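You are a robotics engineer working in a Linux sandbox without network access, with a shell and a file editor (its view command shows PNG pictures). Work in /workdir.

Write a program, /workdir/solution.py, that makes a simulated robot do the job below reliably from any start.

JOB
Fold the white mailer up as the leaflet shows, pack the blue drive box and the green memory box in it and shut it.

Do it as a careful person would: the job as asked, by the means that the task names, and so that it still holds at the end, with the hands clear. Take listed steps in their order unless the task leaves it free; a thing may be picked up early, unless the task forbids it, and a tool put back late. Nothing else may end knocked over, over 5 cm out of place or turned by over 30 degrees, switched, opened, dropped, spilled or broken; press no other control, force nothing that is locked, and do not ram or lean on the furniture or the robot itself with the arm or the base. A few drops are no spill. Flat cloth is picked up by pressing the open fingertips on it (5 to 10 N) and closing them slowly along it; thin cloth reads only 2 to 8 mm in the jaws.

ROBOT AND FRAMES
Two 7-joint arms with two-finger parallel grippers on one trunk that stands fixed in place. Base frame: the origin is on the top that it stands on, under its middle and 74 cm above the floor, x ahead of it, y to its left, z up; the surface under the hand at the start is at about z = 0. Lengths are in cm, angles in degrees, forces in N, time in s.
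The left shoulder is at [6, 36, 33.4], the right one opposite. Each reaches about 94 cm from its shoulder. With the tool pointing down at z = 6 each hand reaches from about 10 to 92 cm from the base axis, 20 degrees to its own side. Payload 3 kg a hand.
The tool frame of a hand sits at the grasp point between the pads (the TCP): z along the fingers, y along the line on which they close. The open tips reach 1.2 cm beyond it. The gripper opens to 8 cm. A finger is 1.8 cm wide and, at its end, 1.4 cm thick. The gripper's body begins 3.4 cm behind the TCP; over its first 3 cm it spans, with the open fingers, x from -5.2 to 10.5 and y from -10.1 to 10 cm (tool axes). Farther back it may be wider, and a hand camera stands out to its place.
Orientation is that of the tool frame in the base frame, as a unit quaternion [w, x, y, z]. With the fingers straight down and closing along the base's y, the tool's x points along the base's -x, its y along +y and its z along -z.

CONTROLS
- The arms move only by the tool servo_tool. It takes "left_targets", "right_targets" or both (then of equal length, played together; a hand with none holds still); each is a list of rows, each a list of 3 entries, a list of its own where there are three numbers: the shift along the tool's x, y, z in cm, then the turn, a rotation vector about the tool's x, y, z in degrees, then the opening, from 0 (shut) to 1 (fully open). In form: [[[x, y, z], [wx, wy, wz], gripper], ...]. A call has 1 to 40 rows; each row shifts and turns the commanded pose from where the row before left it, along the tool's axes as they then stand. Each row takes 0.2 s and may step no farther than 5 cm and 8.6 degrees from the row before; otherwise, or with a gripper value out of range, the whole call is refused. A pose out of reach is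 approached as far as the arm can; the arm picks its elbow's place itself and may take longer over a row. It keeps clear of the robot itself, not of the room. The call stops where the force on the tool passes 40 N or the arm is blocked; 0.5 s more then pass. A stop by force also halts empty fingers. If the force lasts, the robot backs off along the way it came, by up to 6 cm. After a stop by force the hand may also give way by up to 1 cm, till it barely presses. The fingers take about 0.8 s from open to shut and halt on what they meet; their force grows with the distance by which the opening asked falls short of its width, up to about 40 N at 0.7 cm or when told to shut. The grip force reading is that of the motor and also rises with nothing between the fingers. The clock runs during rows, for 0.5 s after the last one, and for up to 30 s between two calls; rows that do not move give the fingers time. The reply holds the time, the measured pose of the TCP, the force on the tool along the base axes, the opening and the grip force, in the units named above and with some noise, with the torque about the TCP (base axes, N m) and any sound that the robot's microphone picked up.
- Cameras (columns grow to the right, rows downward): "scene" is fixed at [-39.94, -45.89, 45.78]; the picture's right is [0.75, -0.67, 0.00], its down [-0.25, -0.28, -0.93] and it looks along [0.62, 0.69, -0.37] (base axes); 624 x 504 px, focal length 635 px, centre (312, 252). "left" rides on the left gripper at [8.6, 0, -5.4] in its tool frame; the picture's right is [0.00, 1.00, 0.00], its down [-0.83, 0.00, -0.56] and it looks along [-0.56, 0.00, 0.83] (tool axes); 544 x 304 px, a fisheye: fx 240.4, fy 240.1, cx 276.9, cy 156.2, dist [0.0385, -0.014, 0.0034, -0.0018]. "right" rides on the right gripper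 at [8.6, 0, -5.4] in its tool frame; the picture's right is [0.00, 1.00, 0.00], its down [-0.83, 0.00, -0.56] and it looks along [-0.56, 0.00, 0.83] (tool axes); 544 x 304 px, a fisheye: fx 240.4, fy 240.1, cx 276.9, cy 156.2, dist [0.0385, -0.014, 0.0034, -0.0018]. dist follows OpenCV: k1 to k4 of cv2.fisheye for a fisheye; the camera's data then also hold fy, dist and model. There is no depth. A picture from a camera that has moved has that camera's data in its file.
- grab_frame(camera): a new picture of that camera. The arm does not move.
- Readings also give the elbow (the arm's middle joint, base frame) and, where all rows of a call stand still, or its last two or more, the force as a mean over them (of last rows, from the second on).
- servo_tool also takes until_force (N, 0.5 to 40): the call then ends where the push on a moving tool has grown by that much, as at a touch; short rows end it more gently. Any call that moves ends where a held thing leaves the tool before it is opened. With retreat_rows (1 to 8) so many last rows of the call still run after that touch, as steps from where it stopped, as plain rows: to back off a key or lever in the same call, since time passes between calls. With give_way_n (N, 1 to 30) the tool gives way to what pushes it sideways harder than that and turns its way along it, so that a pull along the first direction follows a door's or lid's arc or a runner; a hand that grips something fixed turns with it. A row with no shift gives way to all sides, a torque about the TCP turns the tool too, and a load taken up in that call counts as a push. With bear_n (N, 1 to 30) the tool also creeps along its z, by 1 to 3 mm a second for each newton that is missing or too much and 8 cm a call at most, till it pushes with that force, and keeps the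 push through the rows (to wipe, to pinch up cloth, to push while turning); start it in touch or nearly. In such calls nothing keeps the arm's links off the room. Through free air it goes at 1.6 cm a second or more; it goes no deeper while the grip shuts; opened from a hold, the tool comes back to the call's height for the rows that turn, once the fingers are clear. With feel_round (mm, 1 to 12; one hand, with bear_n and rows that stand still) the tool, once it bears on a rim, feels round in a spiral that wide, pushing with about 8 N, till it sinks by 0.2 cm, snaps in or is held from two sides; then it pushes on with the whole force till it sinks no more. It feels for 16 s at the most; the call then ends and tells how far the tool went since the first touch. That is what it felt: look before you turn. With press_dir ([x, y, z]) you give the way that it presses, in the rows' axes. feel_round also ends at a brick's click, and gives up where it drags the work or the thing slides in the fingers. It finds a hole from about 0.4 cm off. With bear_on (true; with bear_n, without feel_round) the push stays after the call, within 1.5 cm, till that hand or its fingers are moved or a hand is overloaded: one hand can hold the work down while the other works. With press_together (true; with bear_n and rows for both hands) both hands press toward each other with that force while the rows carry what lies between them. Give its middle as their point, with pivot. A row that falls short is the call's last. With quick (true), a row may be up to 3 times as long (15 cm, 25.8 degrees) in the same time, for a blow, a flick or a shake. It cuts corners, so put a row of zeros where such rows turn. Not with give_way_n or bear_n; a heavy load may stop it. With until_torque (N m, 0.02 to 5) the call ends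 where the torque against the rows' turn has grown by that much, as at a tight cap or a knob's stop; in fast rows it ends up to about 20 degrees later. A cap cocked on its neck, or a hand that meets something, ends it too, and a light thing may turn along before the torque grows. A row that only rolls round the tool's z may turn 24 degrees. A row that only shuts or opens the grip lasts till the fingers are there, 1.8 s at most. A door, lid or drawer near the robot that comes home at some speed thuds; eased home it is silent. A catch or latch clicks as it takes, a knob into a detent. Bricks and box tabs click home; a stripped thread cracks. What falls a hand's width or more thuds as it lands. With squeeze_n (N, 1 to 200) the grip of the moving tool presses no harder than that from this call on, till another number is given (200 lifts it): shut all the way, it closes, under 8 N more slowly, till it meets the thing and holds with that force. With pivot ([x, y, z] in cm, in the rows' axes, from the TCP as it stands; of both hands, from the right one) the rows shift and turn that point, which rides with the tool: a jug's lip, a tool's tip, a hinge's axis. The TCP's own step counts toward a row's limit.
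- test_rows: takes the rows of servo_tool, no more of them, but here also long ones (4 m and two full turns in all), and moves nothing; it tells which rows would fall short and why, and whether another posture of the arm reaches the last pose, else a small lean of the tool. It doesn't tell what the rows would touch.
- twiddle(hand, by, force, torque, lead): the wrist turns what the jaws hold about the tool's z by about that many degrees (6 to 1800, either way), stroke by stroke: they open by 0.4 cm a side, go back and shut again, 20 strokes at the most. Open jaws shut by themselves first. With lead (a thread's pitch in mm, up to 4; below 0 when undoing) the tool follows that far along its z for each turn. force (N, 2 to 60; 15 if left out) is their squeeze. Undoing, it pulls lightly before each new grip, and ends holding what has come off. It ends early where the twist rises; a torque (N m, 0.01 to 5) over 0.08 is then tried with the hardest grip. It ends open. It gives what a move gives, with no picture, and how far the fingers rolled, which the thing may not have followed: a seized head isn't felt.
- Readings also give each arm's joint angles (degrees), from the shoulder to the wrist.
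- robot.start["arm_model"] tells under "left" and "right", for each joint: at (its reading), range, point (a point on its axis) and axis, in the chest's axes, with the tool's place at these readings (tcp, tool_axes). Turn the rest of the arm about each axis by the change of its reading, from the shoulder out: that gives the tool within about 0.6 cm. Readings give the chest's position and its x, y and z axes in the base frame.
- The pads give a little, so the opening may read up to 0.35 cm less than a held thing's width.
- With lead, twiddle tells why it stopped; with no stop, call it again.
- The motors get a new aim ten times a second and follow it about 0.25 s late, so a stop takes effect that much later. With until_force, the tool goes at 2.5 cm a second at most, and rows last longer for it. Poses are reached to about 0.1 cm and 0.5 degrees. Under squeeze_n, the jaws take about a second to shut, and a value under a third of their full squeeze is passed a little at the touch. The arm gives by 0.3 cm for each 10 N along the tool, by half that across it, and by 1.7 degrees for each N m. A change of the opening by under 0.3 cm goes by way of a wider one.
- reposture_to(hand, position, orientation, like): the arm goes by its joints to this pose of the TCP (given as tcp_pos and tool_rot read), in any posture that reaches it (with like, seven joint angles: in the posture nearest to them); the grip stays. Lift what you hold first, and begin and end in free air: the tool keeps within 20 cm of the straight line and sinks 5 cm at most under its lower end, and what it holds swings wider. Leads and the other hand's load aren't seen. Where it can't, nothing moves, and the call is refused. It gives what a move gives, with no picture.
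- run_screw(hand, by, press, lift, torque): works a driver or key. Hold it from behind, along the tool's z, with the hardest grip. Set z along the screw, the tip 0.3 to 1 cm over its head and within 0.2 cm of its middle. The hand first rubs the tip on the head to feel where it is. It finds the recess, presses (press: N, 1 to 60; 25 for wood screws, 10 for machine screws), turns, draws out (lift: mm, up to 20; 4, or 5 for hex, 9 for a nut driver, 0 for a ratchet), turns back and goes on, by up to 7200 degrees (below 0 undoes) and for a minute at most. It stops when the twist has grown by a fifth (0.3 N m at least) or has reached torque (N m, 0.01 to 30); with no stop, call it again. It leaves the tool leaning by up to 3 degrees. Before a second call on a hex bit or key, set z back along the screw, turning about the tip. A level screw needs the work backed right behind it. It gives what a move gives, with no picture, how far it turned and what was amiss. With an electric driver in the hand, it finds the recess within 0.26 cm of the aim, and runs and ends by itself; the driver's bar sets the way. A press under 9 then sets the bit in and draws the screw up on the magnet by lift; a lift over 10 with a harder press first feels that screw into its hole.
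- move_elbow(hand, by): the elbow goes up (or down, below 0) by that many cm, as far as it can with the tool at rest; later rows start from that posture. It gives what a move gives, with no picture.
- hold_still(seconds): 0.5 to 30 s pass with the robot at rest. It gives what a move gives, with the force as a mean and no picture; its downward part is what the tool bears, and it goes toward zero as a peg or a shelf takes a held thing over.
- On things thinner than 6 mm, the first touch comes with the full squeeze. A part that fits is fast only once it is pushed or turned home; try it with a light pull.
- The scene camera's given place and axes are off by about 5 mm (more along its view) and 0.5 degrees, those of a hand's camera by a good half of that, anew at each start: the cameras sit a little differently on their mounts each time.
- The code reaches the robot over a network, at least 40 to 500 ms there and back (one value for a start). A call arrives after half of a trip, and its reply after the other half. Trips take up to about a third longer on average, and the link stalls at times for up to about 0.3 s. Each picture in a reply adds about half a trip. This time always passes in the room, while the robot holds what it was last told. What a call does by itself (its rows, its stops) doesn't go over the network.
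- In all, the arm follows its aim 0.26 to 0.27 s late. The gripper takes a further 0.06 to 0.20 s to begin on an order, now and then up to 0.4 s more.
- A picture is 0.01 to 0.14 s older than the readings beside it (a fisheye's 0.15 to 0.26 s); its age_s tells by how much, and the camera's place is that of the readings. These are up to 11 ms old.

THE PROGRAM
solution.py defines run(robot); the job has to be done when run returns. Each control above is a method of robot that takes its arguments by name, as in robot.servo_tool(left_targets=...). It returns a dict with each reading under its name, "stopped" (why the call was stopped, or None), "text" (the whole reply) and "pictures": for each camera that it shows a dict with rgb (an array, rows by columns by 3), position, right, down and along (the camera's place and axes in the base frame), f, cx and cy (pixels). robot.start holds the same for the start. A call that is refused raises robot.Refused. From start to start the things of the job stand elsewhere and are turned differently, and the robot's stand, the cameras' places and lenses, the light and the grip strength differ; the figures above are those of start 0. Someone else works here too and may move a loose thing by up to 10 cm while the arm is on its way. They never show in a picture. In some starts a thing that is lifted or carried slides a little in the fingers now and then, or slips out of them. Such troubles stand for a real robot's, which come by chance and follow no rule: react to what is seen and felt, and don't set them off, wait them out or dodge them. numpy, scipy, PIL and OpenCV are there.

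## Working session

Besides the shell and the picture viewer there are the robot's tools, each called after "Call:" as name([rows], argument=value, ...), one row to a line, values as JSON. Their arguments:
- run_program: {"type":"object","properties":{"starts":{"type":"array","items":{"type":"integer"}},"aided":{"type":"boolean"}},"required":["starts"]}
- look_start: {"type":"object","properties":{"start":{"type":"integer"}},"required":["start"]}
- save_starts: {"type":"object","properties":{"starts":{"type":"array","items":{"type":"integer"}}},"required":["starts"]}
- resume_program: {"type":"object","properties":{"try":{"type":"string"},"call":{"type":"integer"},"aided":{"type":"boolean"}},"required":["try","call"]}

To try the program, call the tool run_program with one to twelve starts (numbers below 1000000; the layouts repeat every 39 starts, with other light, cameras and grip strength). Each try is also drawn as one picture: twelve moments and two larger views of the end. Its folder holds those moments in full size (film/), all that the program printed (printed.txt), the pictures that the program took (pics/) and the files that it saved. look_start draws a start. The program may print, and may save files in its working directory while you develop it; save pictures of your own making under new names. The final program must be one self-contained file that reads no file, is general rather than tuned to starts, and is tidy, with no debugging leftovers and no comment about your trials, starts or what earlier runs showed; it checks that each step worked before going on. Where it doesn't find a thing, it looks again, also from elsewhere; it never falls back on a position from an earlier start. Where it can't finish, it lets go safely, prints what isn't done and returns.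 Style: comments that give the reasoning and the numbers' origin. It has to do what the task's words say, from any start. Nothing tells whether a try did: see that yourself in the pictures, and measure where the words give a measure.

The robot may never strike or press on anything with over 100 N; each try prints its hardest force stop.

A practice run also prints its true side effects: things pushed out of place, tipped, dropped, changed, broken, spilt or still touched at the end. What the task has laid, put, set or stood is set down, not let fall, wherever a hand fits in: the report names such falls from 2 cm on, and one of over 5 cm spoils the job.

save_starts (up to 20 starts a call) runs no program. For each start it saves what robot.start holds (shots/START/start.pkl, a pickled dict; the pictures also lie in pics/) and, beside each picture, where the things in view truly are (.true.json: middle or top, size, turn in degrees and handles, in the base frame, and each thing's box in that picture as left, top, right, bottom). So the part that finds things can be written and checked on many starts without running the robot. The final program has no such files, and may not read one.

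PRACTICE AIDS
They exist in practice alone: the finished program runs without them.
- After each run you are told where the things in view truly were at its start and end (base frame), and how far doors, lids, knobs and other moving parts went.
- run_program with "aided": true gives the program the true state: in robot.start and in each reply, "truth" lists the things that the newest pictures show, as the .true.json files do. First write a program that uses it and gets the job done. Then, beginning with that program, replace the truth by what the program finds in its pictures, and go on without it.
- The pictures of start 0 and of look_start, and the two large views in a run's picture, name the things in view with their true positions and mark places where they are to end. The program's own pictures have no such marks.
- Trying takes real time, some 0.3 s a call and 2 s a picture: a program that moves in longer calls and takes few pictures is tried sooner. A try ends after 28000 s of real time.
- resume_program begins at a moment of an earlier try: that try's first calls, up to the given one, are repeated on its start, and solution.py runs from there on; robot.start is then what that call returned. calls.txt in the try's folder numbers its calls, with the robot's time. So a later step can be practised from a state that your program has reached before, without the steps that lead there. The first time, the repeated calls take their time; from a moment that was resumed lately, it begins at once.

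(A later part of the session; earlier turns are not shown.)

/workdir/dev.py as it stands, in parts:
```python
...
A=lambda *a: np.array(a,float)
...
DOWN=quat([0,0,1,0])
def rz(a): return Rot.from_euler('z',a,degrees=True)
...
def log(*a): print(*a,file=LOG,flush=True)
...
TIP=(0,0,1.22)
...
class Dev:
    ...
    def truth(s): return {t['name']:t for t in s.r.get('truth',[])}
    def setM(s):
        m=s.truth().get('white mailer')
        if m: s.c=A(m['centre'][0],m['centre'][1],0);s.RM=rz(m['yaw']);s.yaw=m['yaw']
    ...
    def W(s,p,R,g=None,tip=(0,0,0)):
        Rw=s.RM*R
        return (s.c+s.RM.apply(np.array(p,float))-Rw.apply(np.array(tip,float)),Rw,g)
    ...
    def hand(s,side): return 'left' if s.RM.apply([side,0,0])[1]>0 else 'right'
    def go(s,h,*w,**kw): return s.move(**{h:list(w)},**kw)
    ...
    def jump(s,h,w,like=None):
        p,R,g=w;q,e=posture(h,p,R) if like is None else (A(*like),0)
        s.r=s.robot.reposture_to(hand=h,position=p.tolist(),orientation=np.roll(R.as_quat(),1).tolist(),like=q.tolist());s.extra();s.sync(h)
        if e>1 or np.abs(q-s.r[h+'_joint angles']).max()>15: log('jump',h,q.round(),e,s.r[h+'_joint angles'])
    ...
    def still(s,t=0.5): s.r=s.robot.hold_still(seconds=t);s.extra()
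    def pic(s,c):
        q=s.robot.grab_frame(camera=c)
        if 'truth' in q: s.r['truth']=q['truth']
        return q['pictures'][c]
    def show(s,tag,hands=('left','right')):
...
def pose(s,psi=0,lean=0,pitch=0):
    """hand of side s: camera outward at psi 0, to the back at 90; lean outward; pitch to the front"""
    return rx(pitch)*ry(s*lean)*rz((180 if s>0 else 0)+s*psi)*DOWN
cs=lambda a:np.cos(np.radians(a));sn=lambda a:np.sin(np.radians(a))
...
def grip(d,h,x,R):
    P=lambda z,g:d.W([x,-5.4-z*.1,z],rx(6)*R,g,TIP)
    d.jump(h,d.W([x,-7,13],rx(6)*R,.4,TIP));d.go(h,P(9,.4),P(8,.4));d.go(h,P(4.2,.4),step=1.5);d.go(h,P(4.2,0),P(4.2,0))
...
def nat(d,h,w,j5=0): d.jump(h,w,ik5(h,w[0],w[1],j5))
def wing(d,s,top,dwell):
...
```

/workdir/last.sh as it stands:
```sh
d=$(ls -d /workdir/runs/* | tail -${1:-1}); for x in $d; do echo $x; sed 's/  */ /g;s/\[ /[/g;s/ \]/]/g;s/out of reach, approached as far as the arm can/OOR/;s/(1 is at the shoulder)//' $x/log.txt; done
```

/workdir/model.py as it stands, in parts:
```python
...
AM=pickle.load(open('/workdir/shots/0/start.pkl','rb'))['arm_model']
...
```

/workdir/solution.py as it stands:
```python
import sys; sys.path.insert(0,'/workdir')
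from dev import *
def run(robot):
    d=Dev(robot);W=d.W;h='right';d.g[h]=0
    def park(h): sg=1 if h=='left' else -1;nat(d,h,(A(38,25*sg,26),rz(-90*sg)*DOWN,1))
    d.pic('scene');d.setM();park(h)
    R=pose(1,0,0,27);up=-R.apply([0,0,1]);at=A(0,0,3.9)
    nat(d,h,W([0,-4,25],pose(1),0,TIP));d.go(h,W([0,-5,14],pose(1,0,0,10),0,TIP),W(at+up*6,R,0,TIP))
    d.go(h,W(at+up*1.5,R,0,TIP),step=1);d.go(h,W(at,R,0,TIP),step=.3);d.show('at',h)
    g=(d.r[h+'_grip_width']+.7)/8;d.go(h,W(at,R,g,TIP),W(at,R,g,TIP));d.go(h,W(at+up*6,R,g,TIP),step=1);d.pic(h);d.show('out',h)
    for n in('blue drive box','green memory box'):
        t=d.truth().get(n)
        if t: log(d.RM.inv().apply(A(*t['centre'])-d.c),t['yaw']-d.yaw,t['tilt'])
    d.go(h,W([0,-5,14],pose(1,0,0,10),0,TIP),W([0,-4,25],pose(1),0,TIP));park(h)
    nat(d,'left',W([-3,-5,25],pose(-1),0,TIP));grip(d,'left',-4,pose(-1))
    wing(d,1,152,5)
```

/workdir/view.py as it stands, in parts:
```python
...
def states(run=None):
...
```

```bash
cd /workdir; ls runs/063_start10 runs/063_start10/film runs/063_start10/pics; cat runs/063_start10/solution.py; cat mont.py; tail -5 runs/064_start10/calls.txt; ls start0/pics pics | head -30
```

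```text
runs/063_start10:
calls.txt
film
film.png
log.txt
pics
printed.txt
solution.py
states.pkl

runs/063_start10/film:
00_405s.png
01_405s.png
02_421s.png
03_421s.png
04_421s.png
05_445s.png
06_445s.png
07_469s.png
08_469s.png
09_469s.png
10_475s.png
11_475s.png

runs/063_start10/pics:
274_left.json
274_left.png
275_scene.json
275_scene.png
285_left.json
285_left.png
298_right.json
298_right.png
import sys; sys.path.insert(0,'/workdir')
from dev import *
def run(robot):
    d=Dev(robot);W=d.W
    def park(h): sg=1 if h=='left' else -1;d.jump(h,(A(38,30*sg,22),rz(-90*sg)*DOWN,1))
    d.pic('scene');d.setM()
    pack(d,'green memory box',-90,0,(0,.35,1.7));park('left');d.setM()
    relocate(d,'blue drive box');pack(d,'blue drive box',0,27,(0,0,3.9))
import sys,cv2,numpy as np
def mont(files,cols,out,w=None,labels=None):
    ims=[cv2.imread(f) if isinstance(f,str) else f for f in files]
    if w: ims=[cv2.resize(i,(w,int(i.shape[0]*w/i.shape[1])),interpolation=cv2.INTER_AREA if w<i.shape[1] else cv2.INTER_CUBIC) for i in ims]
    H=max(i.shape[0] for i in ims);W=max(i.shape[1] for i in ims)
    rows=(len(ims)+cols-1)//cols
    M=np.zeros((rows*H,cols*W,3),np.uint8)
    for k,i in enumerate(ims):
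        i=i.copy()
        l=labels[k] if labels else (files[k][-24:] if isinstance(files[k],str) else str(k))
        cv2.putText(i,l,(3,14),0,0.45,(0,255,255),1)
        M[k//cols*H:k//cols*H+i.shape[0],k%cols*W:k%cols*W+i.shape[1]]=i
    cv2.imwrite(out,M)
if __name__=='__main__':
    mont(sys.argv[4:],int(sys.argv[2]),sys.argv[1],int(sys.argv[3]) or None)
251 465.7 s servo_tool
252 467.4 s servo_tool
253 468.9 s servo_tool
254 470.2 s servo_tool
255 470.3 s grab_frame
pics:

start0/pics:
000_left.json
000_left.png
000_right.json
000_right.png
000_scene.json
000_scene.png
```

```bash
cd /workdir; python mont.py /tmp/m.png 2 600 runs/063_start10/film/11_475s.png runs/063_start10/pics/274_left.png runs/063_start10/pics/275_scene.png start0/pics/000_scene.png
```

```text
(no output)
```

View /tmp/m.png

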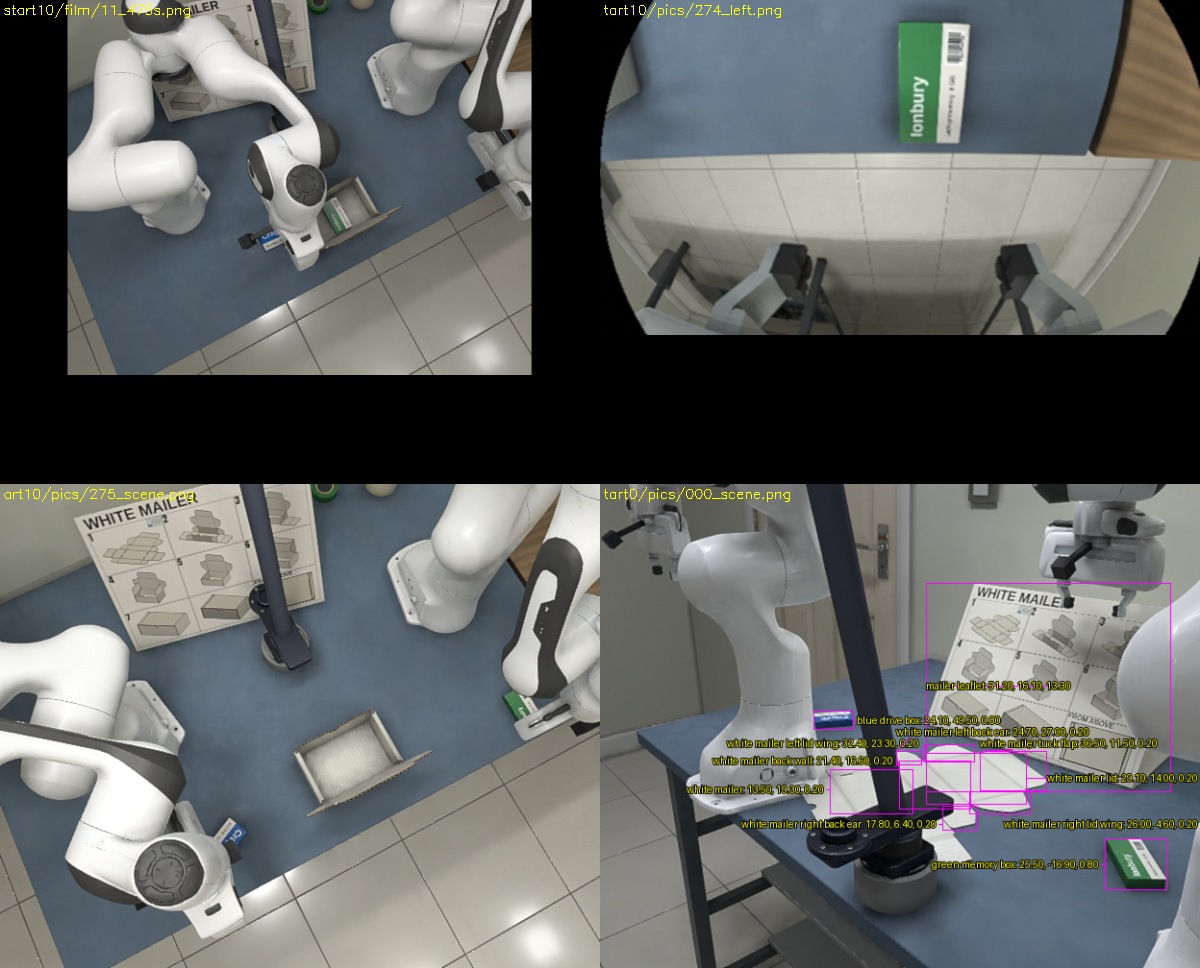

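```bash
cd /workdir; cat > solution.py <<'E'
import sys; sys.path.insert(0,'/workdir')
from dev import *
def run(robot):
    d=Dev(robot);W=d.W;h='right';d.g[h]=0
    d.pic('scene');d.setM()
    R=pose(1,0,0,27);up=-R.apply([0,0,1]);at=A(0,0,3.9)
    d.go(h,(A(41,-34,27),rz(90)*DOWN,0),W([0,-4,25],pose(1),0,TIP),W([0,-5,14],pose(1,0,0,10),0,TIP),W(at+up*6,R,0,TIP))
    d.go(h,W(at+up*1.5,R,0,TIP),step=1);d.go(h,W(at,R,0,TIP),step=.3);d.show('at',h)
    g=(d.r[h+'_grip_width']+.7)/8;d.go(h,W(at,R,g,TIP),W(at,R,g,TIP));d.go(h,W(at+up*6,R,g,TIP),step=1);d.pic(h);d.show('out',h)
    for n in('blue drive box','green memory box'):
        t=d.truth().get(n)
        if t: log(d.RM.inv().apply(A(*t['centre'])-d.c),t['yaw']-d.yaw,t['tilt'])
    d.go(h,W([0,-5,14],pose(1,0,0,10),0,TIP),W([0,-4,25],pose(1),0,TIP),(A(40,-25,27),rz(90)*DOWN,0))
    d.go('left',(A(38,25,27),rz(-90)*DOWN,1),W([-3,-5,25],pose(-1),0,TIP));grip(d,'left',-4,pose(-1));d.pic('scene');d.show('held')
    wing(d,1,152,5)
E
```

```text
(no output)
```

Call:
resume_program(try="063_start10", call=254, aided=true)

```text
start 10: the program crashed; ended at 475 s after 2 calls; force stops 0; side effects: drive box is still touched; picture: runs/065_start10/film.png
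truly, at the start (base frame, cm): white mailer middle [21.1, -2.2, 0.2], turned 90.0 degrees; blue drive box middle [30.6, -29.8, 0.8], turned -65.0 degrees; white mailer inside top [20.7, -2.2, 0.3], turned 90.0 degrees; green memory box middle [29.6, 29.7, 0.8], turned 146.0 degrees
truly, at the end (base frame, cm): white mailer middle [27.0, 0.0, 0.2], turned -90.0 degrees; blue drive box middle [23.9, -1.3, 25.0], turned 90.0 degrees; white mailer inside top [27.4, 0.0, 0.3], turned -90.0 degrees; green memory box middle [27.4, 0.0, 1.1], turned -180.0 degrees; white mailer tuck flap middle [34.6, 0.0, 19.0], turned to -0.1 degrees (shut 90.0, open 0.0); white mailer lid middle [33.7, 0.0, 11.2], turned to -0.5 degrees (shut 90.0, open 0.0); white mailer right lid wing middle [33.7, -9.9, 11.3], turned to 0.1 degrees (shut 90.0, open 0.0); white mailer left lid wing middle [33.6, 9.8, 11.3], turned to 0.1 degrees (shut 90.0, open 0.0); white mailer right wall top middle [27.0, -8.6, 6.1], turned to 88.5 degrees (shut 90.0, open 0.0); white mailer left wall top middle [27.0, 8.5, 6.1], turned to 81.2 degrees (shut 90.0, open 0.0); white mailer front wall middle [21.3, 0.0, 3.1], turned to 83.6 degrees (shut 90.0, open 0.0); white mailer right front ear middle [23.7, -8.5, 3.2], turned to 89.4 degrees (shut 90.0, open 0.0); white mailer right inner wall middle [27.0, -8.2, 3.2], turned to 90.8 degrees (shut 90.0, open 0.0); white mailer right outer wall middle [27.0, -8.9, 3.1], turned to 89.5 degrees (shut 90.0, open 0.0); white mailer back wall middle [32.7, 0.0, 3.1], turned to 83.6 degrees (shut 90.0, open 0.0); white mailer left outer wall middle [27.0, 8.8, 3.1], turned to 89.5 degrees (shut 90.0, open 0.0)
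truly, parts that move: white mailer left lid wing turns from 90 (shut) to 0 (open) degrees: 0.1 at the start, 0.1 to 0.1 on the way, 0.1 at the end; white mailer right lid wing turns from 90 (shut) to 0 (open) degrees: 0.1 at the start, 0.1 to 0.1 on the way, 0.1 at the end; white mailer left wall top turns from 90 (shut) to 0 (open) degrees: 81.2 at the start, 81.2 to 81.2 on the way, 81.2 at the end; white mailer left back ear turns from 90 (shut) to 0 (open) degrees: 89.4 at the start, 89.4 to 89.4 on the way, 89.4 at the end; white mailer tuck flap turns from 90 (shut) to 0 (open) degrees: -0.1 at the start, -0.1 to -0.1 on the way, -0.1 at the end; white mailer left outer wall turns from 90 (shut) to 0 (open) degrees: 89.5 at the start, 89.5 to 89.5 on the way, 89.5 at the end; white mailer left inner wall turns from 90 (shut) to 0 (open) degrees: 98 at the start, 98 to 98 on the way, 98 at the end; white mailer right wall top turns from 90 (shut) to 0 (open) degrees: 88.5 at the start, 88.5 to 88.5 on the way, 88.5 at the end
Traceback (most recent call last):
  File "solution.py", line 7, in run
    d.go(h,(A(41,-34,27),rz(90)*DOWN,0),W([0,-4,25],pose(1),0,TIP),W([0,-5,14],pose(1,0,0,10),0,TIP),W(at+up*6,R,0,TIP))
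    ~~~~^^^^^^^^^^^^^^^^^^^^^^^^^^^^^^^^^^^^^^^^^^^^^^^^^^^^^^^^^^^^^^^^^^^^^^^^^^^^^^^^^^^^^^^^^^^^^^^^^^^^^^^^^^^^^^^^
  File "/workdir/dev.py", line 73, in go
    def go(s,h,*w,**kw): return s.move(**{h:list(w)},**kw)
                                ~~~~~~^^^^^^^^^^^^^^^^^^^^
  File "/workdir/dev.py", line 61, in move
    if 'out of reach' in s.r['text'] and max(np.linalg.norm(s.meas(h)[0]-s.cmd[h][0]) for h in w)>1.5: s.show('FAIL');raise SystemError('reach')
                                                                                                                      ^^^^^^^^^^^^^^^^^^^^^^^^^^
SystemError: reach
```

```bash
cd /workdir; sh last.sh
```

```text
/workdir/runs/065_start10
 >> right hand OOR: row 22 (row 22: the arm would meet the robot's body; short by 1.6 cm and 0.0 degrees)
0 FAIL l:[-30. 11. 22.] F[0.5 0.6 -0.6] w0.03 r:[1.3 -3.1 26.3] F[-0.4 0.1 -0.6] w4.29 |M[0. 0. 0.2] 0 0 B=84 F=84 li=98 lt=81 rfe=89 ri=91 ro=90 rt=88
```

```bash
cd /workdir; cat > solution.py <<'E'
import sys,re; sys.path.insert(0,'/workdir')
from dev import *
def run(robot):
    d=Dev(robot);W=d.W;h='right'
    def test(ws):
        p,R=d.cmd[h];rows=[]
        for q,Q in ws:
            rows.append([R.inv().apply(q-p).tolist(),(R.inv()*Q).as_rotvec(degrees=True).tolist(),0]);p,R=q,Q
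        return robot.test_rows(right_targets=rows)['text']
    for yaw in(90,0):
      R=rz(yaw)*DOWN
      for y in(0,10,-8):
        for z in(3,8,14,20,26,34):
            xs=list(range(36,-1,-1))
            t=test([(A(45,y,z),R)]+[(A(x,y,z),R) for x in xs])
            m=re.search(r'\(row (\d+): ([^;]*)',t)
            log(yaw,y,z,(xs[max(0,int(m[1])-2)],m[2]) if m else 'free')
E
```

```text
(no output)
```

Call:
run_program(starts=[10])

```text
start 10: the program ran to its end; ended at 4 s after 36 calls; force stops 0; side effects: none; picture: runs/066_start10/film.png
truly, at the start (base frame, cm): white mailer middle [21.1, -2.2, 0.2], turned 90.0 degrees; blue drive box middle [30.6, -29.8, 0.8], turned -65.0 degrees; white mailer inside top [20.7, -2.2, 0.3], turned 90.0 degrees; green memory box middle [29.6, 29.7, 0.8], turned 146.0 degrees
truly, at the end (base frame, cm): white mailer middle [21.1, -2.2, 0.2], turned 90.0 degrees; blue drive box middle [30.6, -29.8, 0.8], turned -65.0 degrees; white mailer inside top [20.7, -2.2, 0.3], turned 90.0 degrees; green memory box middle [29.6, 29.7, 0.8], turned 146.0 degrees
```

```bash
cd /workdir; sh last.sh
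```

```text
/workdir/runs/066_start10
90 0 3 (13, "the arm would meet the robot's body")
90 0 8 (11, "the arm would meet the robot's body")
90 0 14 (9, "the arm would meet the robot's body")
90 0 20 (8, "the arm would meet the robot's body")
90 0 26 (7, "the arm would meet the robot's body")
90 0 34 (5, "the arm would meet the robot's body")
90 10 3 (4, "the arm would meet the robot's body")
90 10 8 (2, "the arm would meet the robot's body")
90 10 14 (3, "the arm would meet the robot's body")
90 10 20 (5, "the arm would meet the robot's body")
90 10 26 (36, 'the arm would meet the other arm')
90 10 34 (36, 'the arm would meet the other arm')
90 -8 3 (3, "the arm would meet the robot's body")
90 -8 8 free
90 -8 14 free
90 -8 20 free
90 -8 26 free
90 -8 34 free
0 0 3 (13, "the arm would meet the robot's body")
0 0 8 (11, "the arm would meet the robot's body")
0 0 14 (10, "the arm would meet the robot's body")
0 0 20 (8, "the arm would meet the robot's body")
0 0 26 (8, "the arm would meet the robot's body")
0 0 34 (6, "the arm would meet the robot's body")
0 10 3 (6, "the arm would meet the robot's body")
0 10 8 (6, "the arm would meet the robot's body")
0 10 14 (5, "the arm would meet the robot's body")
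0 10 20 (6, "the arm would meet the robot's body")
0 10 26 (36, 'the arm would meet the other arm')
0 10 34 (36, 'the arm would meet the other arm')
0 -8 3 (5, "the arm would meet the robot's body")
0 -8 8 (3, "the arm would meet the robot's body")
0 -8 14 (1, "the arm would meet the robot's body")
0 -8 20 (0, "the arm would meet the robot's body")
0 -8 26 free
0 -8 34 free
```

```bash
cd /workdir; python -c "
from view import *
S=states('runs/063_start10')
for i,s in enumerate(S): print(i,s['r']['time'],s['right'][0],s['right'][3])
from model import AM
print(AM['right'])
"; grep -n "" runs/063_start10/calls.txt | tail -32
```

```text
0 422.6 [ 33.98 -29.97  22.  ] [51.9, -52.1, -47.5, 170.1, -42.8, 59.2, -46.6]
1 424.2 [ 33.98 -29.97  22.  ] [51.9, -52.1, -47.5, 170.1, -42.8, 59.2, -46.6]
2 425.8 [ 33.98 -29.97  22.  ] [51.9, -52.1, -47.5, 170.1, -42.8, 59.2, -46.6]
3 427.2 [ 33.98 -30.01  21.98] [51.8, -52.1, -47.6, 170.1, -42.8, 59.1, -46.6]
4 434.5 [ 33.99 -30.    21.98] [51.8, -52.1, -47.5, 170.1, -42.8, 59.1, -46.6]
5 436.3 [ 33.99 -30.    21.99] [51.8, -52.1, -47.5, 170.1, -42.8, 59.1, -46.6]
6 438.0 [ 33.98 -30.    21.98] [51.8, -52.1, -47.5, 170.1, -42.8, 59.1, -46.6]
7 439.5 [ 33.98 -30.    21.98] [51.8, -52.1, -47.5, 170.1, -42.8, 59.1, -46.6]
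8 441.9 [ 33.98 -30.    21.98] [51.8, -52.1, -47.6, 170.1, -42.8, 59.1, -46.6]
9 444.6 [ 33.99 -30.    21.98] [51.8, -52.1, -47.5, 170.1, -42.8, 59.1, -46.6]
10 447.4 [ 33.99 -29.99  21.99] [51.8, -52.1, -47.5, 170.1, -42.8, 59.1, -46.6]
11 450.6 [ 30.92 -30.32   8.51] [71.5, -23.2, -83.9, 173.6, 3.4, 26.4, 53.5]
12 451.7 [ 30.72 -30.32   4.33] [100.5, -24.3, -112.9, 171.3, 6.9, 17.7, 47.6]
13 453.6 [ 30.85 -30.39   1.83] [113.2, -28.2, -126.5, 169.4, 4.9, 12.8, 47.1]
14 455.5 [ 30.85 -30.39   1.84] [113.1, -28.2, -126.5, 169.4, 4.9, 12.8, 47.1]
15 456.5 [ 30.92 -30.54   5.65] [92.4, -22.4, -104.2, 171.8, 8.2, 20.9, 47.5]
16 459.1 [ 35.19 -37.81   3.3 ] [117.4, -27.5, -128.7, 151.3, -34.6, 48.8, 22.9]
17 460.6 [ 34.93 -37.91   1.96] [119.2, -30.0, -131.7, 150.7, -37.6, 47.8, 24.7]
18 462.0 [ 35.22 -38.26   7.48] [108.1, -18.1, -116.9, 153.5, -24.0, 52.0, 15.0]
19 463.5 [ 38.   -35.89  13.98] [133.0, 23.9, -122.0, 168.1, 40.6, 31.7, -27.5]
20 465.7 [ 34.48 -38.07   4.39] [85.8, 30.6, -65.8, 164.8, 86.7, 27.6, -63.0]
21 467.4 [ 34.28 -37.79   2.01] [79.6, 35.6, -57.6, 162.1, 95.7, 29.8, -69.1]
22 468.9 [ 34.39 -38.15   2.11] [79.1, 35.6, -58.0, 162.1, 95.3, 30.0, -69.5]
23 470.2 [ 38.45 -37.91  10.03] [102.7, 29.9, -89.9, 163.9, 64.8, 33.8, -47.7]
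24 475.4 [ 26.5  -14.79  14.18] [163.4, 98.5, -89.7, 162.1, 79.0, 94.1, -89.2]
{'at': [41.29, 12.36, 4.65, 111.38, -1.19, 56.31, 46.49], 'range': [[-164.0, 164.0], [-99.0, 99.0], [-164.0, 164.0], [6.0, 174.0], [-164.0, 164.0], [-33.0, 179.0], [-209.0, 119.0]], 'point': [[6.0, -36.0, 0.0], [6.0, -36.0, 0.0], [11.08, -31.54, 30.87], [16.68, -25.73, 29.11], [41.95, 0.64, 14.67], [41.95, 0.64, 14.67], [48.0, 7.02, 3.97]], 'axis': [[0.0, 0.0, 1.0], [-0.6598, 0.7514, 0.0], [0.1608, 0.1412, 0.9768], [-0.7172, 0.6967, 0.0174], [0.5728, 0.6035, -0.5547], [-0.7253, 0.6884, 0.0], [-0.0001, 0.0, -1.0]], 'slides': [False, False, False, False, False, False, False], 'tcp': [48.0, 7.02, -6.03], 'tool_axes': [[-1.0, 0.0, 0.0001], [0.0, 1.0, 0.0], [-0.0001, 0.0, -1.0]]}
224:224 417.2 s servo_tool
225:225 419.6 s servo_tool
226:226 420.7 s servo_tool
227:227 420.8 s grab_frame
228:228 420.9 s grab_frame
229:229 422.6 s servo_tool
230:230 424.2 s servo_tool
231:231 425.8 s servo_tool
232:232 427.2 s servo_tool
233:233 434.5 s servo_tool
234:234 436.3 s servo_tool
235:235 438.0 s servo_tool
236:236 439.5 s servo_tool
237:237 441.9 s servo_tool
238:238 442.1 s grab_frame
239:239 444.6 s servo_tool
240:240 447.4 s reposture_to
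241:241 450.6 s reposture_to
242:242 451.7 s servo_tool
243:243 453.6 s servo_tool
244:244 455.5 s servo_tool
245:245 456.5 s servo_tool
246:246 459.1 s servo_tool
247:247 460.6 s servo_tool
248:248 462.0 s servo_tool
249:249 463.5 s servo_tool
250:250 463.6 s grab_frame
251:251 465.7 s servo_tool
252:252 467.4 s servo_tool
253:253 468.9 s servo_tool
254:254 470.2 s servo_tool
255:255 475.4 s servo_tool
```

```bash
cd /workdir; cat > solution.py <<'E'
import sys; sys.path.insert(0,'/workdir')
from dev import *
def run(robot):
    d=Dev(robot);W=d.W;h='right';d.g[h]=0
    d.pic('scene');d.setM()
    nat(d,h,(A(44,-25,24),rz(90)*DOWN,0))
    nat(d,'left',(A(40,20,27),rz(-90)*DOWN,1));nat(d,'left',W([-3,-5,25],pose(-1),0,TIP));grip(d,'left',-4,pose(-1));d.pic('scene');d.show('held')
    wing(d,1,152,5)
E
```

```text
(no output)
```

Call:
resume_program(try="063_start10", call=240, aided=true)

```text
start 10: the program crashed; ended at 472 s after 15 calls; force stops 0; side effects: mailer front is still touched; mailer right dust is still touched; picture: runs/067_start10/film.png
truly, at the start (base frame, cm): white mailer middle [21.1, -2.2, 0.2], turned 90.0 degrees; blue drive box middle [30.6, -29.8, 0.8], turned -65.0 degrees; white mailer inside top [20.7, -2.2, 0.3], turned 90.0 degrees; green memory box middle [29.6, 29.7, 0.8], turned 146.0 degrees
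truly, at the end (base frame, cm): white mailer middle [27.7, 0.8, 0.7], turned -85.0 degrees; blue drive box middle [30.6, -29.8, 0.8], turned -65.0 degrees; white mailer inside top [28.1, 0.9, 0.8], turned -85.0 degrees; green memory box middle [28.1, 0.8, 1.6], turned -175.0 degrees; white mailer right lid wing middle [33.0, -5.8, 12.5], turned to 89.1 degrees (shut 90.0, open 0.0); white mailer front wall middle [22.1, 0.6, 3.6], turned to 85.3 degrees (shut 90.0, open 0.0); white mailer right wall top middle [28.4, -7.3, 7.1], turned to 88.5 degrees (shut 90.0, open 0.0); white mailer left wall top middle [27.0, 9.7, 6.1], turned to 81.2 degrees (shut 90.0, open 0.0); white mailer left inner wall middle [27.0, 9.1, 3.3], turned to 98.0 degrees (shut 90.0, open 0.0); white mailer left outer wall middle [27.0, 9.8, 3.1], turned to 89.5 degrees (shut 90.0, open 0.0); white mailer right outer wall middle [28.4, -7.8, 4.2], turned to 89.5 degrees (shut 90.0, open 0.0); white mailer right inner wall middle [28.4, -7.1, 4.2], turned to 90.8 degrees (shut 90.0, open 0.0); white mailer right front ear middle [25.1, -7.7, 4.2], turned to 89.4 degrees (shut 90.0, open 0.0); white mailer left back ear middle [30.3, 9.8, 3.2], turned to 89.4 degrees (shut 90.0, open 0.0); white mailer lid middle [34.5, 2.1, 11.7], turned to -2.2 degrees (shut 90.0, open 0.0); white mailer back wall middle [33.4, 1.5, 3.6], turned to 83.6 degrees (shut 90.0, open 0.0)
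truly, parts that move: white mailer right lid wing turns from 90 (shut) to 0 (open) degrees: 0.1 at the start, 0.1 to 95 on the way, 89.1 at the end; white mailer left lid wing turns from 90 (shut) to 0 (open) degrees: 0.1 at the start, 0.1 to 0.1 on the way, 0.1 at the end; white mailer right wall top turns from 90 (shut) to 0 (open) degrees: 88.5 at the start, 88.5 to 88.5 on the way, 88.5 at the end; white mailer right outer wall turns from 90 (shut) to 0 (open) degrees: 89.5 at the start, 89.5 to 89.5 on the way, 89.5 at the end; white mailer tuck flap turns from 90 (shut) to 0 (open) degrees: -0.1 at the start, -0.1 to -0.1 on the way, -0.1 at the end; white mailer left back ear turns from 90 (shut) to 0 (open) degrees: 89.4 at the start, 89.4 to 89.4 on the way, 89.4 at the end; white mailer left wall top turns from 90 (shut) to 0 (open) degrees: 81.2 at the start, 81.2 to 81.2 on the way, 81.2 at the end; white mailer left outer wall turns from 90 (shut) to 0 (open) degrees: 89.5 at the start, 89.5 to 89.5 on the way, 89.5 at the end
Traceback (most recent call last):
  File "solution.py", line 8, in run
    wing(d,1,152,5)
    ~~~~^^^^^^^^^^^
  File "/workdir/dev.py", line 215, in wing
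    d.go(h,*[P(a) for a in (A_ if len(A_)>1 else np.linspace(90,top,4))],step=.8,turn=5);d.show(A_[-1],h)
    ~~~~^^^^^^^^^^^^^^^^^^^^^^^^^^^^^^^^^^^^^^^^^^^^^^^^^^^^^^^^^^^^^^^^^^^^^^^^^^^^^^^^
  File "/workdir/dev.py", line 73, in go
    def go(s,h,*w,**kw): return s.move(**{h:list(w)},**kw)
                                ~~~~~~^^^^^^^^^^^^^^^^^^^^
  File "/workdir/dev.py", line 61, in move
    if 'out of reach' in s.r['text'] and max(np.linalg.norm(s.meas(h)[0]-s.cmd[h][0]) for h in w)>1.5: s.show('FAIL');raise SystemError('reach')
                                                                                                                      ^^^^^^^^^^^^^^^^^^^^^^^^^^
SystemError: reach
```

```bash
cd /workdir; sh last.sh
```

```text
/workdir/runs/067_start10
6 held l:[-3.9 -5.9 5.5] F[1.5 0.6 0.7] w0.27 r:[25. 17. 24.] F[0.1 0.6 -0.2] w3.16 |M[0. 0.1 0.2] 0 0 B=84 F=84 lbe=89 li=98 lo=90 lt=81 ro=90 rt=88
8 behind r:[12.1 9.1 11.8] F[-0.5 0.2 0.6] w0.02 |M[0. 0.1 0.2] 0 0 B=84 F=84 lbe=89 li=98 lo=90 lt=81 rbe=89 rw=2 ro=90 rt=88
9 60 r:[11.3 3.6 12.6] F[1.9 1.1 -0.2] w0.02 |M[0. 0. 0.2] 0 0 B=84 F=84 lbe=89 li=98 lo=90 lt=81 lid=7 rbe=89 rw=63 ro=90 rt=88
10 90 r:[9.4 2.1 12.7] F[3.3 0.3 0.8] w0.02 |M[0. 0.1 0.3] 1 1 B=84 F=84 lbe=89 li=98 lo=90 lt=81 lid=5 rbe=89 rw=95 ro=90 rt=88
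 >> right hand OOR: row 7 (row 7: the arm would meet the other arm; short by 0.6 cm and 0.0 degrees)
11 FAIL l:[-4.6 -5.5 5.7] F[-28.6 11.4 5.2] w0.27 r:[7.5 2.7 12.8] F[29.6 -11.4 4.2] w0.02 |M[-0.8 0.7 0.7] 5 3 B=84 F=85 lbe=89 li=98 lo=90 lt=81 lid=-2 rbe=89 rw=89 ro=90 rt=88
```

```bash
cd /workdir; python view.py 10,11 "(90,15);(90,85);(180,10)" 50; cp /tmp/m.png /tmp/a.png; ls runs/067_start10/film; python mont.py /tmp/m.png 2 720 /tmp/a.png runs/067_start10/film/11*
```

```text
00_421s.png
01_421s.png
02_445s.png
03_445s.png
04_445s.png
05_447s.png
06_447s.png
07_458s.png
08_458s.png
09_458s.png
10_472s.png
11_472s.png
```

View /tmp/m.png

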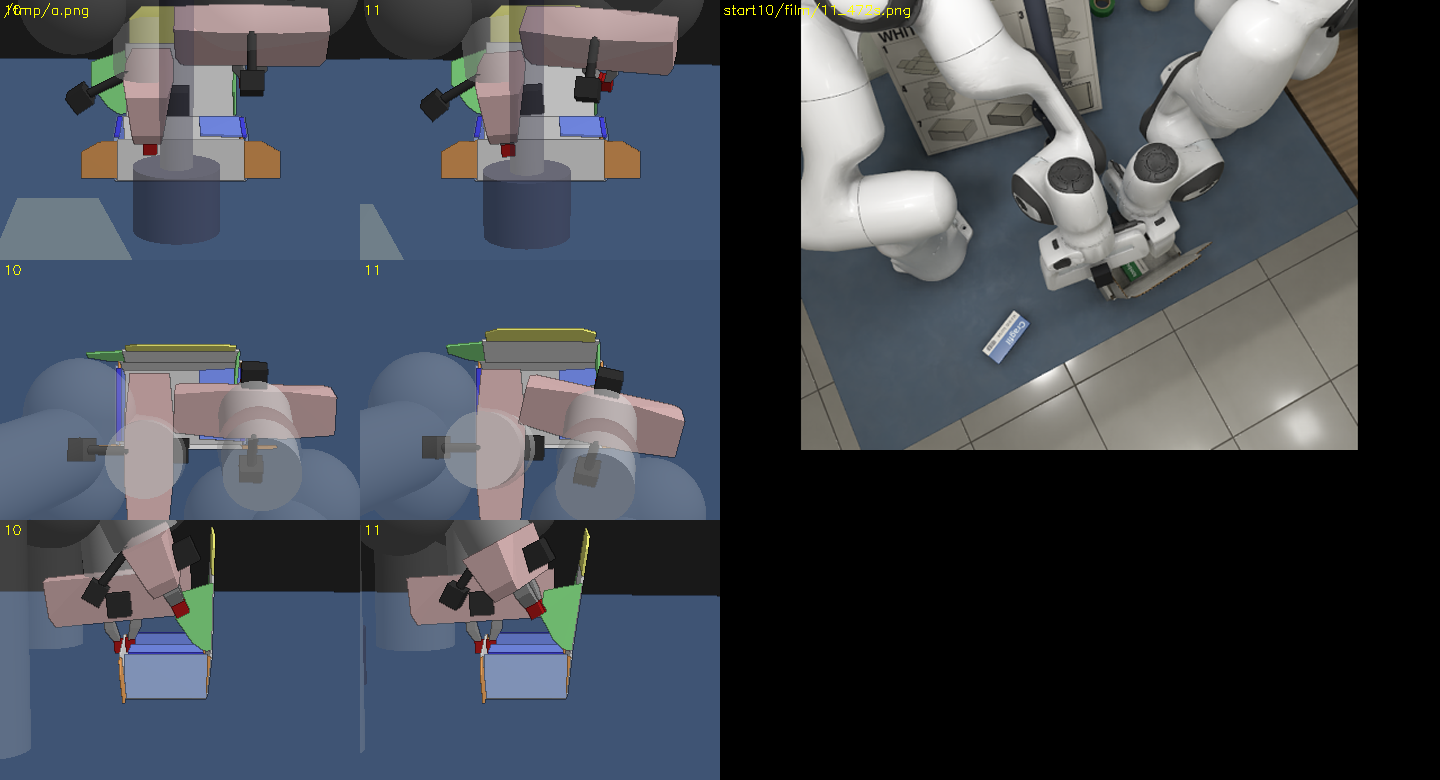

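```bash
cd /workdir; cat >> dev.py <<'E'
def SP(d,s,x,y,z,w=0,p=0,e=0,lean=78):
    """lower tip edge, e cm behind the jaws' middle, at (s*x,y,z)"""
    sy=np.sign(pose(s,180,lean).inv().apply([0,1,0])[1])
    return d.W([x*s,y,z],pose(s,180,lean,p),w/8,(-.89,sy*e,1.22))
def spress(d,s):
    h=d.hand(s);d.go(h,SP(d,s,10.5,0,9,6),SP(d,s,8.7,0,7.2,6),step=2);d.go(h,SP(d,s,8.7,0,5.6,6),step=.15);d.show('spress',h)
def swing(d,s,top=152):
    h=d.hand(s);yl=6.55;z=10.4
    C=lambda a,r,e:SP(d,s,7.7+r*cs(a)+.15*sn(a),yl-r*sn(a)+.15*cs(a),z,0,0,e)
    d.go(h,SP(d,s,14.5,0,z),SP(d,s,14.5,9.5,z),C(-22,3.8,-1.34),step=3)
    d.go(h,C(0,3.5,-1.34),C(25,3.6,-1.34),C(50,3.9,-1.34),C(72,4.3,-1.34),C(90,5.8,-1.34),step=.7);d.show('90',h)
    d.go(h,C(110,3.3,1.34),C(130,3.3,1.34),C(top,3.2,1.34),step=.7);d.pic(h);d.still(4);d.show('top',h)
    d.go(h,C(130,3.3,1.34),C(110,3.3,1.34),C(90,3.3,1.34),C(60,4,1.34),step=.7);d.go(h,SP(d,s,11,1,z));d.show('rest',h)
E
cat > solution.py <<'E'
import sys; sys.path.insert(0,'/workdir')
from dev import *
def run(robot):
    d=Dev(robot);W=d.W
    d.pic('scene');d.setM()
    for s in(1,-1):
        h=d.hand(s);d.jump(h,SP(d,s,14,0,14),[20,24,1,155,110,71,0]);d.pic(h)
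    spress(d,-1);swing(d,1);spress(d,1);d.go('left',SP(d,-1,8.7,0,7,6),SP(d,-1,11,0,8,6));swing(d,-1);d.pic('left');d.pic('scene')
    log(d.r['left_joint angles'],d.r['right_joint angles'])
E
```

```text
(no output)
```

Call:
resume_program(try="063_start10", call=240, aided=true)

```text
start 10: the program ran to its end; ended at 499 s after 26 calls; force stops 0; side effects: mailer right dust is still touched; picture: runs/068_start10/film.png
truly, at the start (base frame, cm): white mailer middle [21.1, -2.2, 0.2], turned 90.0 degrees; blue drive box middle [30.6, -29.8, 0.8], turned -65.0 degrees; white mailer inside top [20.7, -2.2, 0.3], turned 90.0 degrees; green memory box middle [29.6, 29.7, 0.8], turned 146.0 degrees
truly, at the end (base frame, cm): white mailer middle [17.5, -1.4, 0.2], turned -84.0 degrees; blue drive box middle [30.4, -30.0, 0.8], turned -66.0 degrees; white mailer inside top [17.9, -1.3, 0.3], turned -84.0 degrees; green memory box middle [17.5, -1.3, 1.1], turned -173.0 degrees; white mailer right lid wing middle [25.3, -10.4, 11.3], turned to -7.5 degrees (shut 90.0, open 0.0); white mailer left lid wing middle [24.3, 8.8, 11.2], turned to -39.9 degrees (shut 90.0, open 0.0); white mailer right wall top middle [18.4, -9.8, 6.1], turned to 88.5 degrees (shut 90.0, open 0.0); white mailer right outer wall middle [18.4, -10.2, 3.2], turned to 89.4 degrees (shut 90.0, open 0.0); white mailer right inner wall middle [18.4, -9.5, 3.2], turned to 90.8 degrees (shut 90.0, open 0.0); white mailer lid middle [23.9, -0.6, 11.3], turned to 1.5 degrees (shut 90.0, open 0.0); white mailer back wall middle [23.2, -0.7, 3.1], turned to 83.6 degrees (shut 90.0, open 0.0); white mailer left back ear middle [19.9, 7.5, 3.2], turned to 89.4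 degrees (shut 90.0, open 0.0); white mailer right front ear middle [15.1, -10.2, 3.2], turned to 89.4 degrees (shut 90.0, open 0.0); white mailer left wall top middle [16.6, 7.1, 6.1], turned to 81.2 degrees (shut 90.0, open 0.0); white mailer tuck flap middle [24.6, -0.6, 19.0], turned to -0.1 degrees (shut 90.0, open 0.0); white mailer left outer wall middle [16.5, 7.4, 3.1], turned to 89.5 degrees (shut 90.0, open 0.0)
truly, parts that move: white mailer right lid wing turns from 90 (shut) to 0 (open) degrees: 0.1 at the start, -11 to 1.5 on the way, -7.5 at the end; white mailer left lid wing turns from 90 (shut) to 0 (open) degrees: 0.1 at the start, -72.6 to 0.9 on the way, -39.9 at the end; white mailer right wall top turns from 90 (shut) to 0 (open) degrees: 88.5 at the start, 88.5 to 88.5 on the way, 88.5 at the end; white mailer right back ear turns from 90 (shut) to 0 (open) degrees: 89.4 at the start, 89.4 to 89.4 on the way, 89.4 at the end; white mailer left wall top turns from 90 (shut) to 0 (open) degrees: 81.2 at the start, 81.2 to 81.2 on the way, 81.2 at the end; white mailer right outer wall turns from 90 (shut) to 0 (open) degrees: 89.5 at the start, 89.4 to 89.5 on the way, 89.4 at the end; white mailer left back ear turns from 90 (shut) to 0 (open) degrees: 89.4 at the start, 89.4 to 89.4 on the way, 89.4 at the end; white mailer right inner wall turns from 90 (shut) to 0 (open) degrees: 90.8 at the start, 90.8 to 90.8 on the way, 90.8 at the end
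```

```bash
cd /workdir; sh last.sh
```

```text
/workdir/runs/068_start10
jump right [20. 24. 1. 155. 110. 71. 0.] 0 [92.3, -91.9, -113.4, 154.1, 146.6, -21.7, -82.3]
jump left [20. 24. 1. 155. 110. 71. 0.] 0 [92.3, -91.6, -113.1, 154.4, 146.2, -21.3, -81.8]
 >> the left forearm leant on something, up to 25 N
 >> stopped in row 7 (left hand): the arm was blocked (forearm on something outside); the commanded pose is now the measured one
3 spress l:[-9.7 0.1 7.6] F[-0.7 -0.1 0.1] w6.05 |M[0. 0. 0.2] 0 0 B=84 F=84 lbe=89 lfe=89 li=98 lo=90 lt=81 ro=90 rt=88
5 90 r:[9. 2.2 11.6] F[-0. -0.4 -0.2] w0.02 |M[-2.8 -3. 0.2] -17 0 B=84 F=84 lbe=89 lfe=89 li=98 lo=90 lt=81 rbe=89 rt=88
 >> the left forearm leant on something, up to 32 N
 >> stopped in row 6 (left hand): the arm was blocked (hand on something outside); the commanded pose is now the measured one
7 top r:[7.4 2.3 11.7] F[-0.1 -0.6 0.5] w0.02 |M[-4.5 -3.1 0.5] -22 2 B=84 F=84 li=98 lo=90 lt=81 rbe=89 ri=91 rw=-10 rt=88
9 rest r:[11.9 0.9 11.4] F[-0. -0.1 -0.1] w0.02 |M[-4.6 -3.2 0.2] -25 0 B=84 F=84 li=98 lo=90 lt=81 rbe=89 rw=-11 ro=89 rt=88
 >> the right forearm leant on something, up to 47 N
 >> stopped in row 8 (right hand): the arm was blocked (forearm on something outside); the commanded pose is now the measured one
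11 spress r:[9.6 0.2 7.9] F[-0. -0.2 -0.2] w6.0 |M[-4.6 -3.2 0.2] -25 0 B=84 F=84 li=98 lo=90 lt=81 rbe=89 ri=91 rw=-11 ro=89 rt=88
 >> the right forearm leant on something, up to 12 N
 >> the right forearm leant on something, up to 6 N
 >> the right forearm leant on something, up to 9 N
14 90 l:[-8.7 2.1 11.3] F[-2.6 0.6 0.2] w0.0 |M[0.7 -8.9 0.2] 1 0 B=84 li=98 lw=-25 lt=81 lid=2 rbe=89 rfe=89 ri=91 rw=-5 ro=89 rt=88
16 top l:[-6. 3.6 11.5] F[-1.1 0.4 0.1] w0.0 |M[1.2 -9.3 0.2] 5 1 B=84 F=84 lbe=89 li=98 lw=-72 lo=90 lt=81 lid=4 rw=-6 ro=89 rt=88
18 rest l:[-11.8 0.9 11.4] F[-0. -0.8 0.1] w0.0 |M[1.4 -9.5 0.2] 6 0 B=84 F=84 lbe=89 li=98 lw=-40 lo=90 lt=81 rw=-8 ro=89 rt=88
[97.7, -97.0, -116.8, 151.6, 133.3, -16.8, -72.8] [103.8, -99.0, -122.6, 146.6, 136.1, -14.3, -81.8]
```

```bash
cd /workdir; cat >> dev.py <<'E'
def qwing(d,s,top=152):
    h=d.hand(s);yl=6.6;R=pose(s,-90,15,15);sy=np.sign(R.inv().apply([-s,0,0])[1])
    def C(a,r,z,e): return d.W([s*(7.7+r*cs(a)+.15*sn(a)),yl-r*sn(a)+.15*cs(a),z],R,1,(e,sy*5.34,1.22))
    nat(d,h,C(90,6,22,0));d.go(h,C(90,6,22,0),C(20,4.5,17,.89),C(-15,4,16,.89),C(-15,3.6,12.5,.89),step=2);d.pic(h);d.show('behind',h)
    d.go(h,C(0,3.4,12.5,.89),C(25,3.4,12.5,.89),C(50,3.6,12,.89),C(72,3.9,11.5,.89),C(90,4.6,11,.89),step=.7);d.show('90',h)
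    for a in(110,130,top): d.go(h,C(a,3.3,10.5,-.89),step=.7);d.show(a,h)
    d.pic('scene');d.still(4);d.show('top',h)
    d.go(h,*[C(a,3.3,10.5,-.89) for a in(130,110,90,60)],step=.7);d.go(h,C(60,6,14,0));d.show('rest',h)
    log(d.r['left_joint angles'],d.r['right_joint angles'])
E
cat > solution.py <<'E'
import sys; sys.path.insert(0,'/workdir')
from dev import *
def run(robot):
    d=Dev(robot);W=d.W;h='right';d.g[h]=0
    d.pic('scene');d.setM()
    nat(d,h,(A(44,-25,24),rz(90)*DOWN,0))
    nat(d,'left',(A(40,20,27),rz(-90)*DOWN,1));nat(d,'left',W([-3,-5,25],pose(-1),0,TIP));grip(d,'left',-6,pose(-1,0,10));d.pic('scene');d.show('held')
    qwing(d,1)
E
```

```text
(no output)
```

Call:
resume_program(try="063_start10", call=240, aided=true)

```text
start 10: the program ran to its end; ended at 483 s after 20 calls; force stops 1, the hardest at 44 N; side effects: mailer front is still touched; picture: runs/069_start10/film.png
truly, at the start (base frame, cm): white mailer middle [21.1, -2.2, 0.2], turned 90.0 degrees; blue drive box middle [30.6, -29.8, 0.8], turned -65.0 degrees; white mailer inside top [20.7, -2.2, 0.3], turned 90.0 degrees; green memory box middle [29.6, 29.7, 0.8], turned 146.0 degrees
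truly, at the end (base frame, cm): white mailer middle [27.3, 0.7, 0.2], turned -88.0 degrees; blue drive box middle [30.6, -29.8, 0.8], turned -65.0 degrees; white mailer inside top [27.7, 0.7, 0.4], turned -88.0 degrees; green memory box middle [27.8, 0.7, 1.2], turned -178.0 degrees; white mailer left front ear middle [23.7, 9.1, 3.2], turned to 89.4 degrees (shut 90.0, open 0.0); white mailer left wall top middle [27.1, 9.3, 6.1], turned to 81.2 degrees (shut 90.0, open 0.0); white mailer left inner wall middle [27.1, 8.9, 3.3], turned to 98.0 degrees (shut 90.0, open 0.0); white mailer front wall middle [21.6, 0.5, 3.1], turned to 83.6 degrees (shut 90.0, open 0.0); white mailer left outer wall middle [27.0, 9.6, 3.1], turned to 89.5 degrees (shut 90.0, open 0.0); white mailer right lid wing middle [31.5, -7.2, 11.5], turned to 78.5 degrees (shut 90.0, open 0.0); white mailer left back ear middle [30.4, 9.3, 3.2], turned to 89.4 degrees (shut 90.0, open 0.0); white mailer right wall top middle [27.6, -7.8, 6.2], turned to 88.9 degrees (shut 90.0, open 0.0); white mailer right outer wall middle [27.6, -8.1, 3.3], turned to 89.4 degrees (shut 90.0, open 0.0); white mailer back wall middle [33.1, 0.9, 3.2], turned to 83.6 degrees (shut 90.0, open 0.0); white mailer right back ear middle [31.0, -7.7, 3.4], turned to 89.4 degrees (shut 90.0, open 0.0); white mailer right inner wall middle [27.6, -7.4, 3.3], turned to 90.4 degrees (shut 90.0, open 0.0)
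truly, parts that move: white mailer right lid wing turns from 90 (shut) to 0 (open) degrees: 0.1 at the start, 0.1 to 136.2 on the way, 78.5 at the end; white mailer left lid wing turns from 90 (shut) to 0 (open) degrees: 0.1 at the start, 0.1 to 0.1 on the way, 0.1 at the end; white mailer right wall top turns from 90 (shut) to 0 (open) degrees: 88.5 at the start, 88.5 to 88.9 on the way, 88.9 at the end; white mailer right back ear turns from 90 (shut) to 0 (open) degrees: 89.4 at the start, 89.4 to 89.4 on the way, 89.4 at the end; white mailer left wall top turns from 90 (shut) to 0 (open) degrees: 81.2 at the start, 81.2 to 81.2 on the way, 81.2 at the end; white mailer right outer wall turns from 90 (shut) to 0 (open) degrees: 89.5 at the start, 89.4 to 89.5 on the way, 89.4 at the end; white mailer left back ear turns from 90 (shut) to 0 (open) degrees: 89.4 at the start, 89.4 to 89.4 on the way, 89.4 at the end; white mailer right inner wall turns from 90 (shut) to 0 (open) degrees: 90.8 at the start, 90.4 to 90.8 on the way, 90.4 at the end
```

```bash
cd /workdir; sh last.sh
```

```text
/workdir/runs/069_start10
6 held l:[-6.2 -6. 5.4] F[-0.5 0.4 1.1] w0.25 r:[25. 17. 24.] F[0.3 0.9 -0.4] w3.16 |M[0.1 -0. 0.2] 0 0 B=84 F=84 lbe=89 lfe=89 li=98 lo=90 lt=81 ri=91 ro=90 rt=88
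jump right [-6. -84. 71. 174. 86. 72. -5.] 0 [84.4, -19.1, -26.7, 153.9, 149.6, -25.3, -99.1]
8 behind r:[16.8 8.8 12.5] F[-0.5 -0.7 0.2] w8.0 |M[0.1 -0. 0.2] 0 0 B=84 F=84 lbe=89 lfe=89 li=98 lo=90 lt=81 rbe=89 ro=90 rt=88
 >> stopped in row 14 (right hand): the force on the tool passed its limit at 44 N (the readings are from after the stop); the commanded pose is now the measured one
9 90 r:[13.8 4.1 10.6] F[3.9 1.8 3.1] w7.98 |M[-0.8 0.3 0.2] 2 1 F=84 lbe=89 lfe=89 li=98 lo=90 lt=81 rbe=89 ri=90 rw=56 ro=90 rt=89
10 110 r:[12.4 2.5 10.2] F[1.8 -0. 0.3] w7.98 |M[-0.8 0.4 0.3] 2 1 F=84 lbe=89 lfe=89 li=98 lo=90 lt=81 rbe=89 ri=90 rw=95 ro=90 rt=89
11 130 r:[11.2 3. 10.1] F[1.7 -0.4 0.9] w7.98 |M[-0.8 0.4 0.3] 2 1 F=84 lbe=89 lfe=89 li=98 lo=90 lt=81 lid=11 rbe=89 ri=90 rw=116 ro=90 rt=89
12 152 r:[10.3 4.1 10.2] F[1.1 -2. 1.3] w7.98 |M[-0.8 0.5 0.2] 3 0 F=84 lbe=89 lfe=89 li=98 lo=90 lt=81 lid=5 rbe=89 ri=90 rw=136 ro=90 rt=89
13 top r:[10.3 4.1 10.1] F[0.7 -2.5 1.6] w7.98 |M[-0.8 0.5 0.2] 3 0 F=84 lbe=89 lfe=89 li=98 lo=90 lt=81 lid=5 rbe=89 ri=90 rw=136 ro=89 rt=89
15 rest r:[16.2 1.6 13.7] F[-0. -0.2 0.5] w7.98 |M[-0.7 0.3 0.2] 2 1 B=84 F=84 lbe=89 lfe=89 li=98 lo=90 lt=81 rbe=89 ri=90 rw=78 ro=89 rt=89
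[108.6, 22.7, -56.7, 166.3, -58.1, -22.5, 25.6] [62.5, -5.9, -12.7, 157.6, 155.8, -9.5, -110.1]
```

```bash
cd /workdir; python plan.py 0 2 3 4 5 8 18 19 20 22 23 26 27 29 35 38
```

```text
(no output)
```

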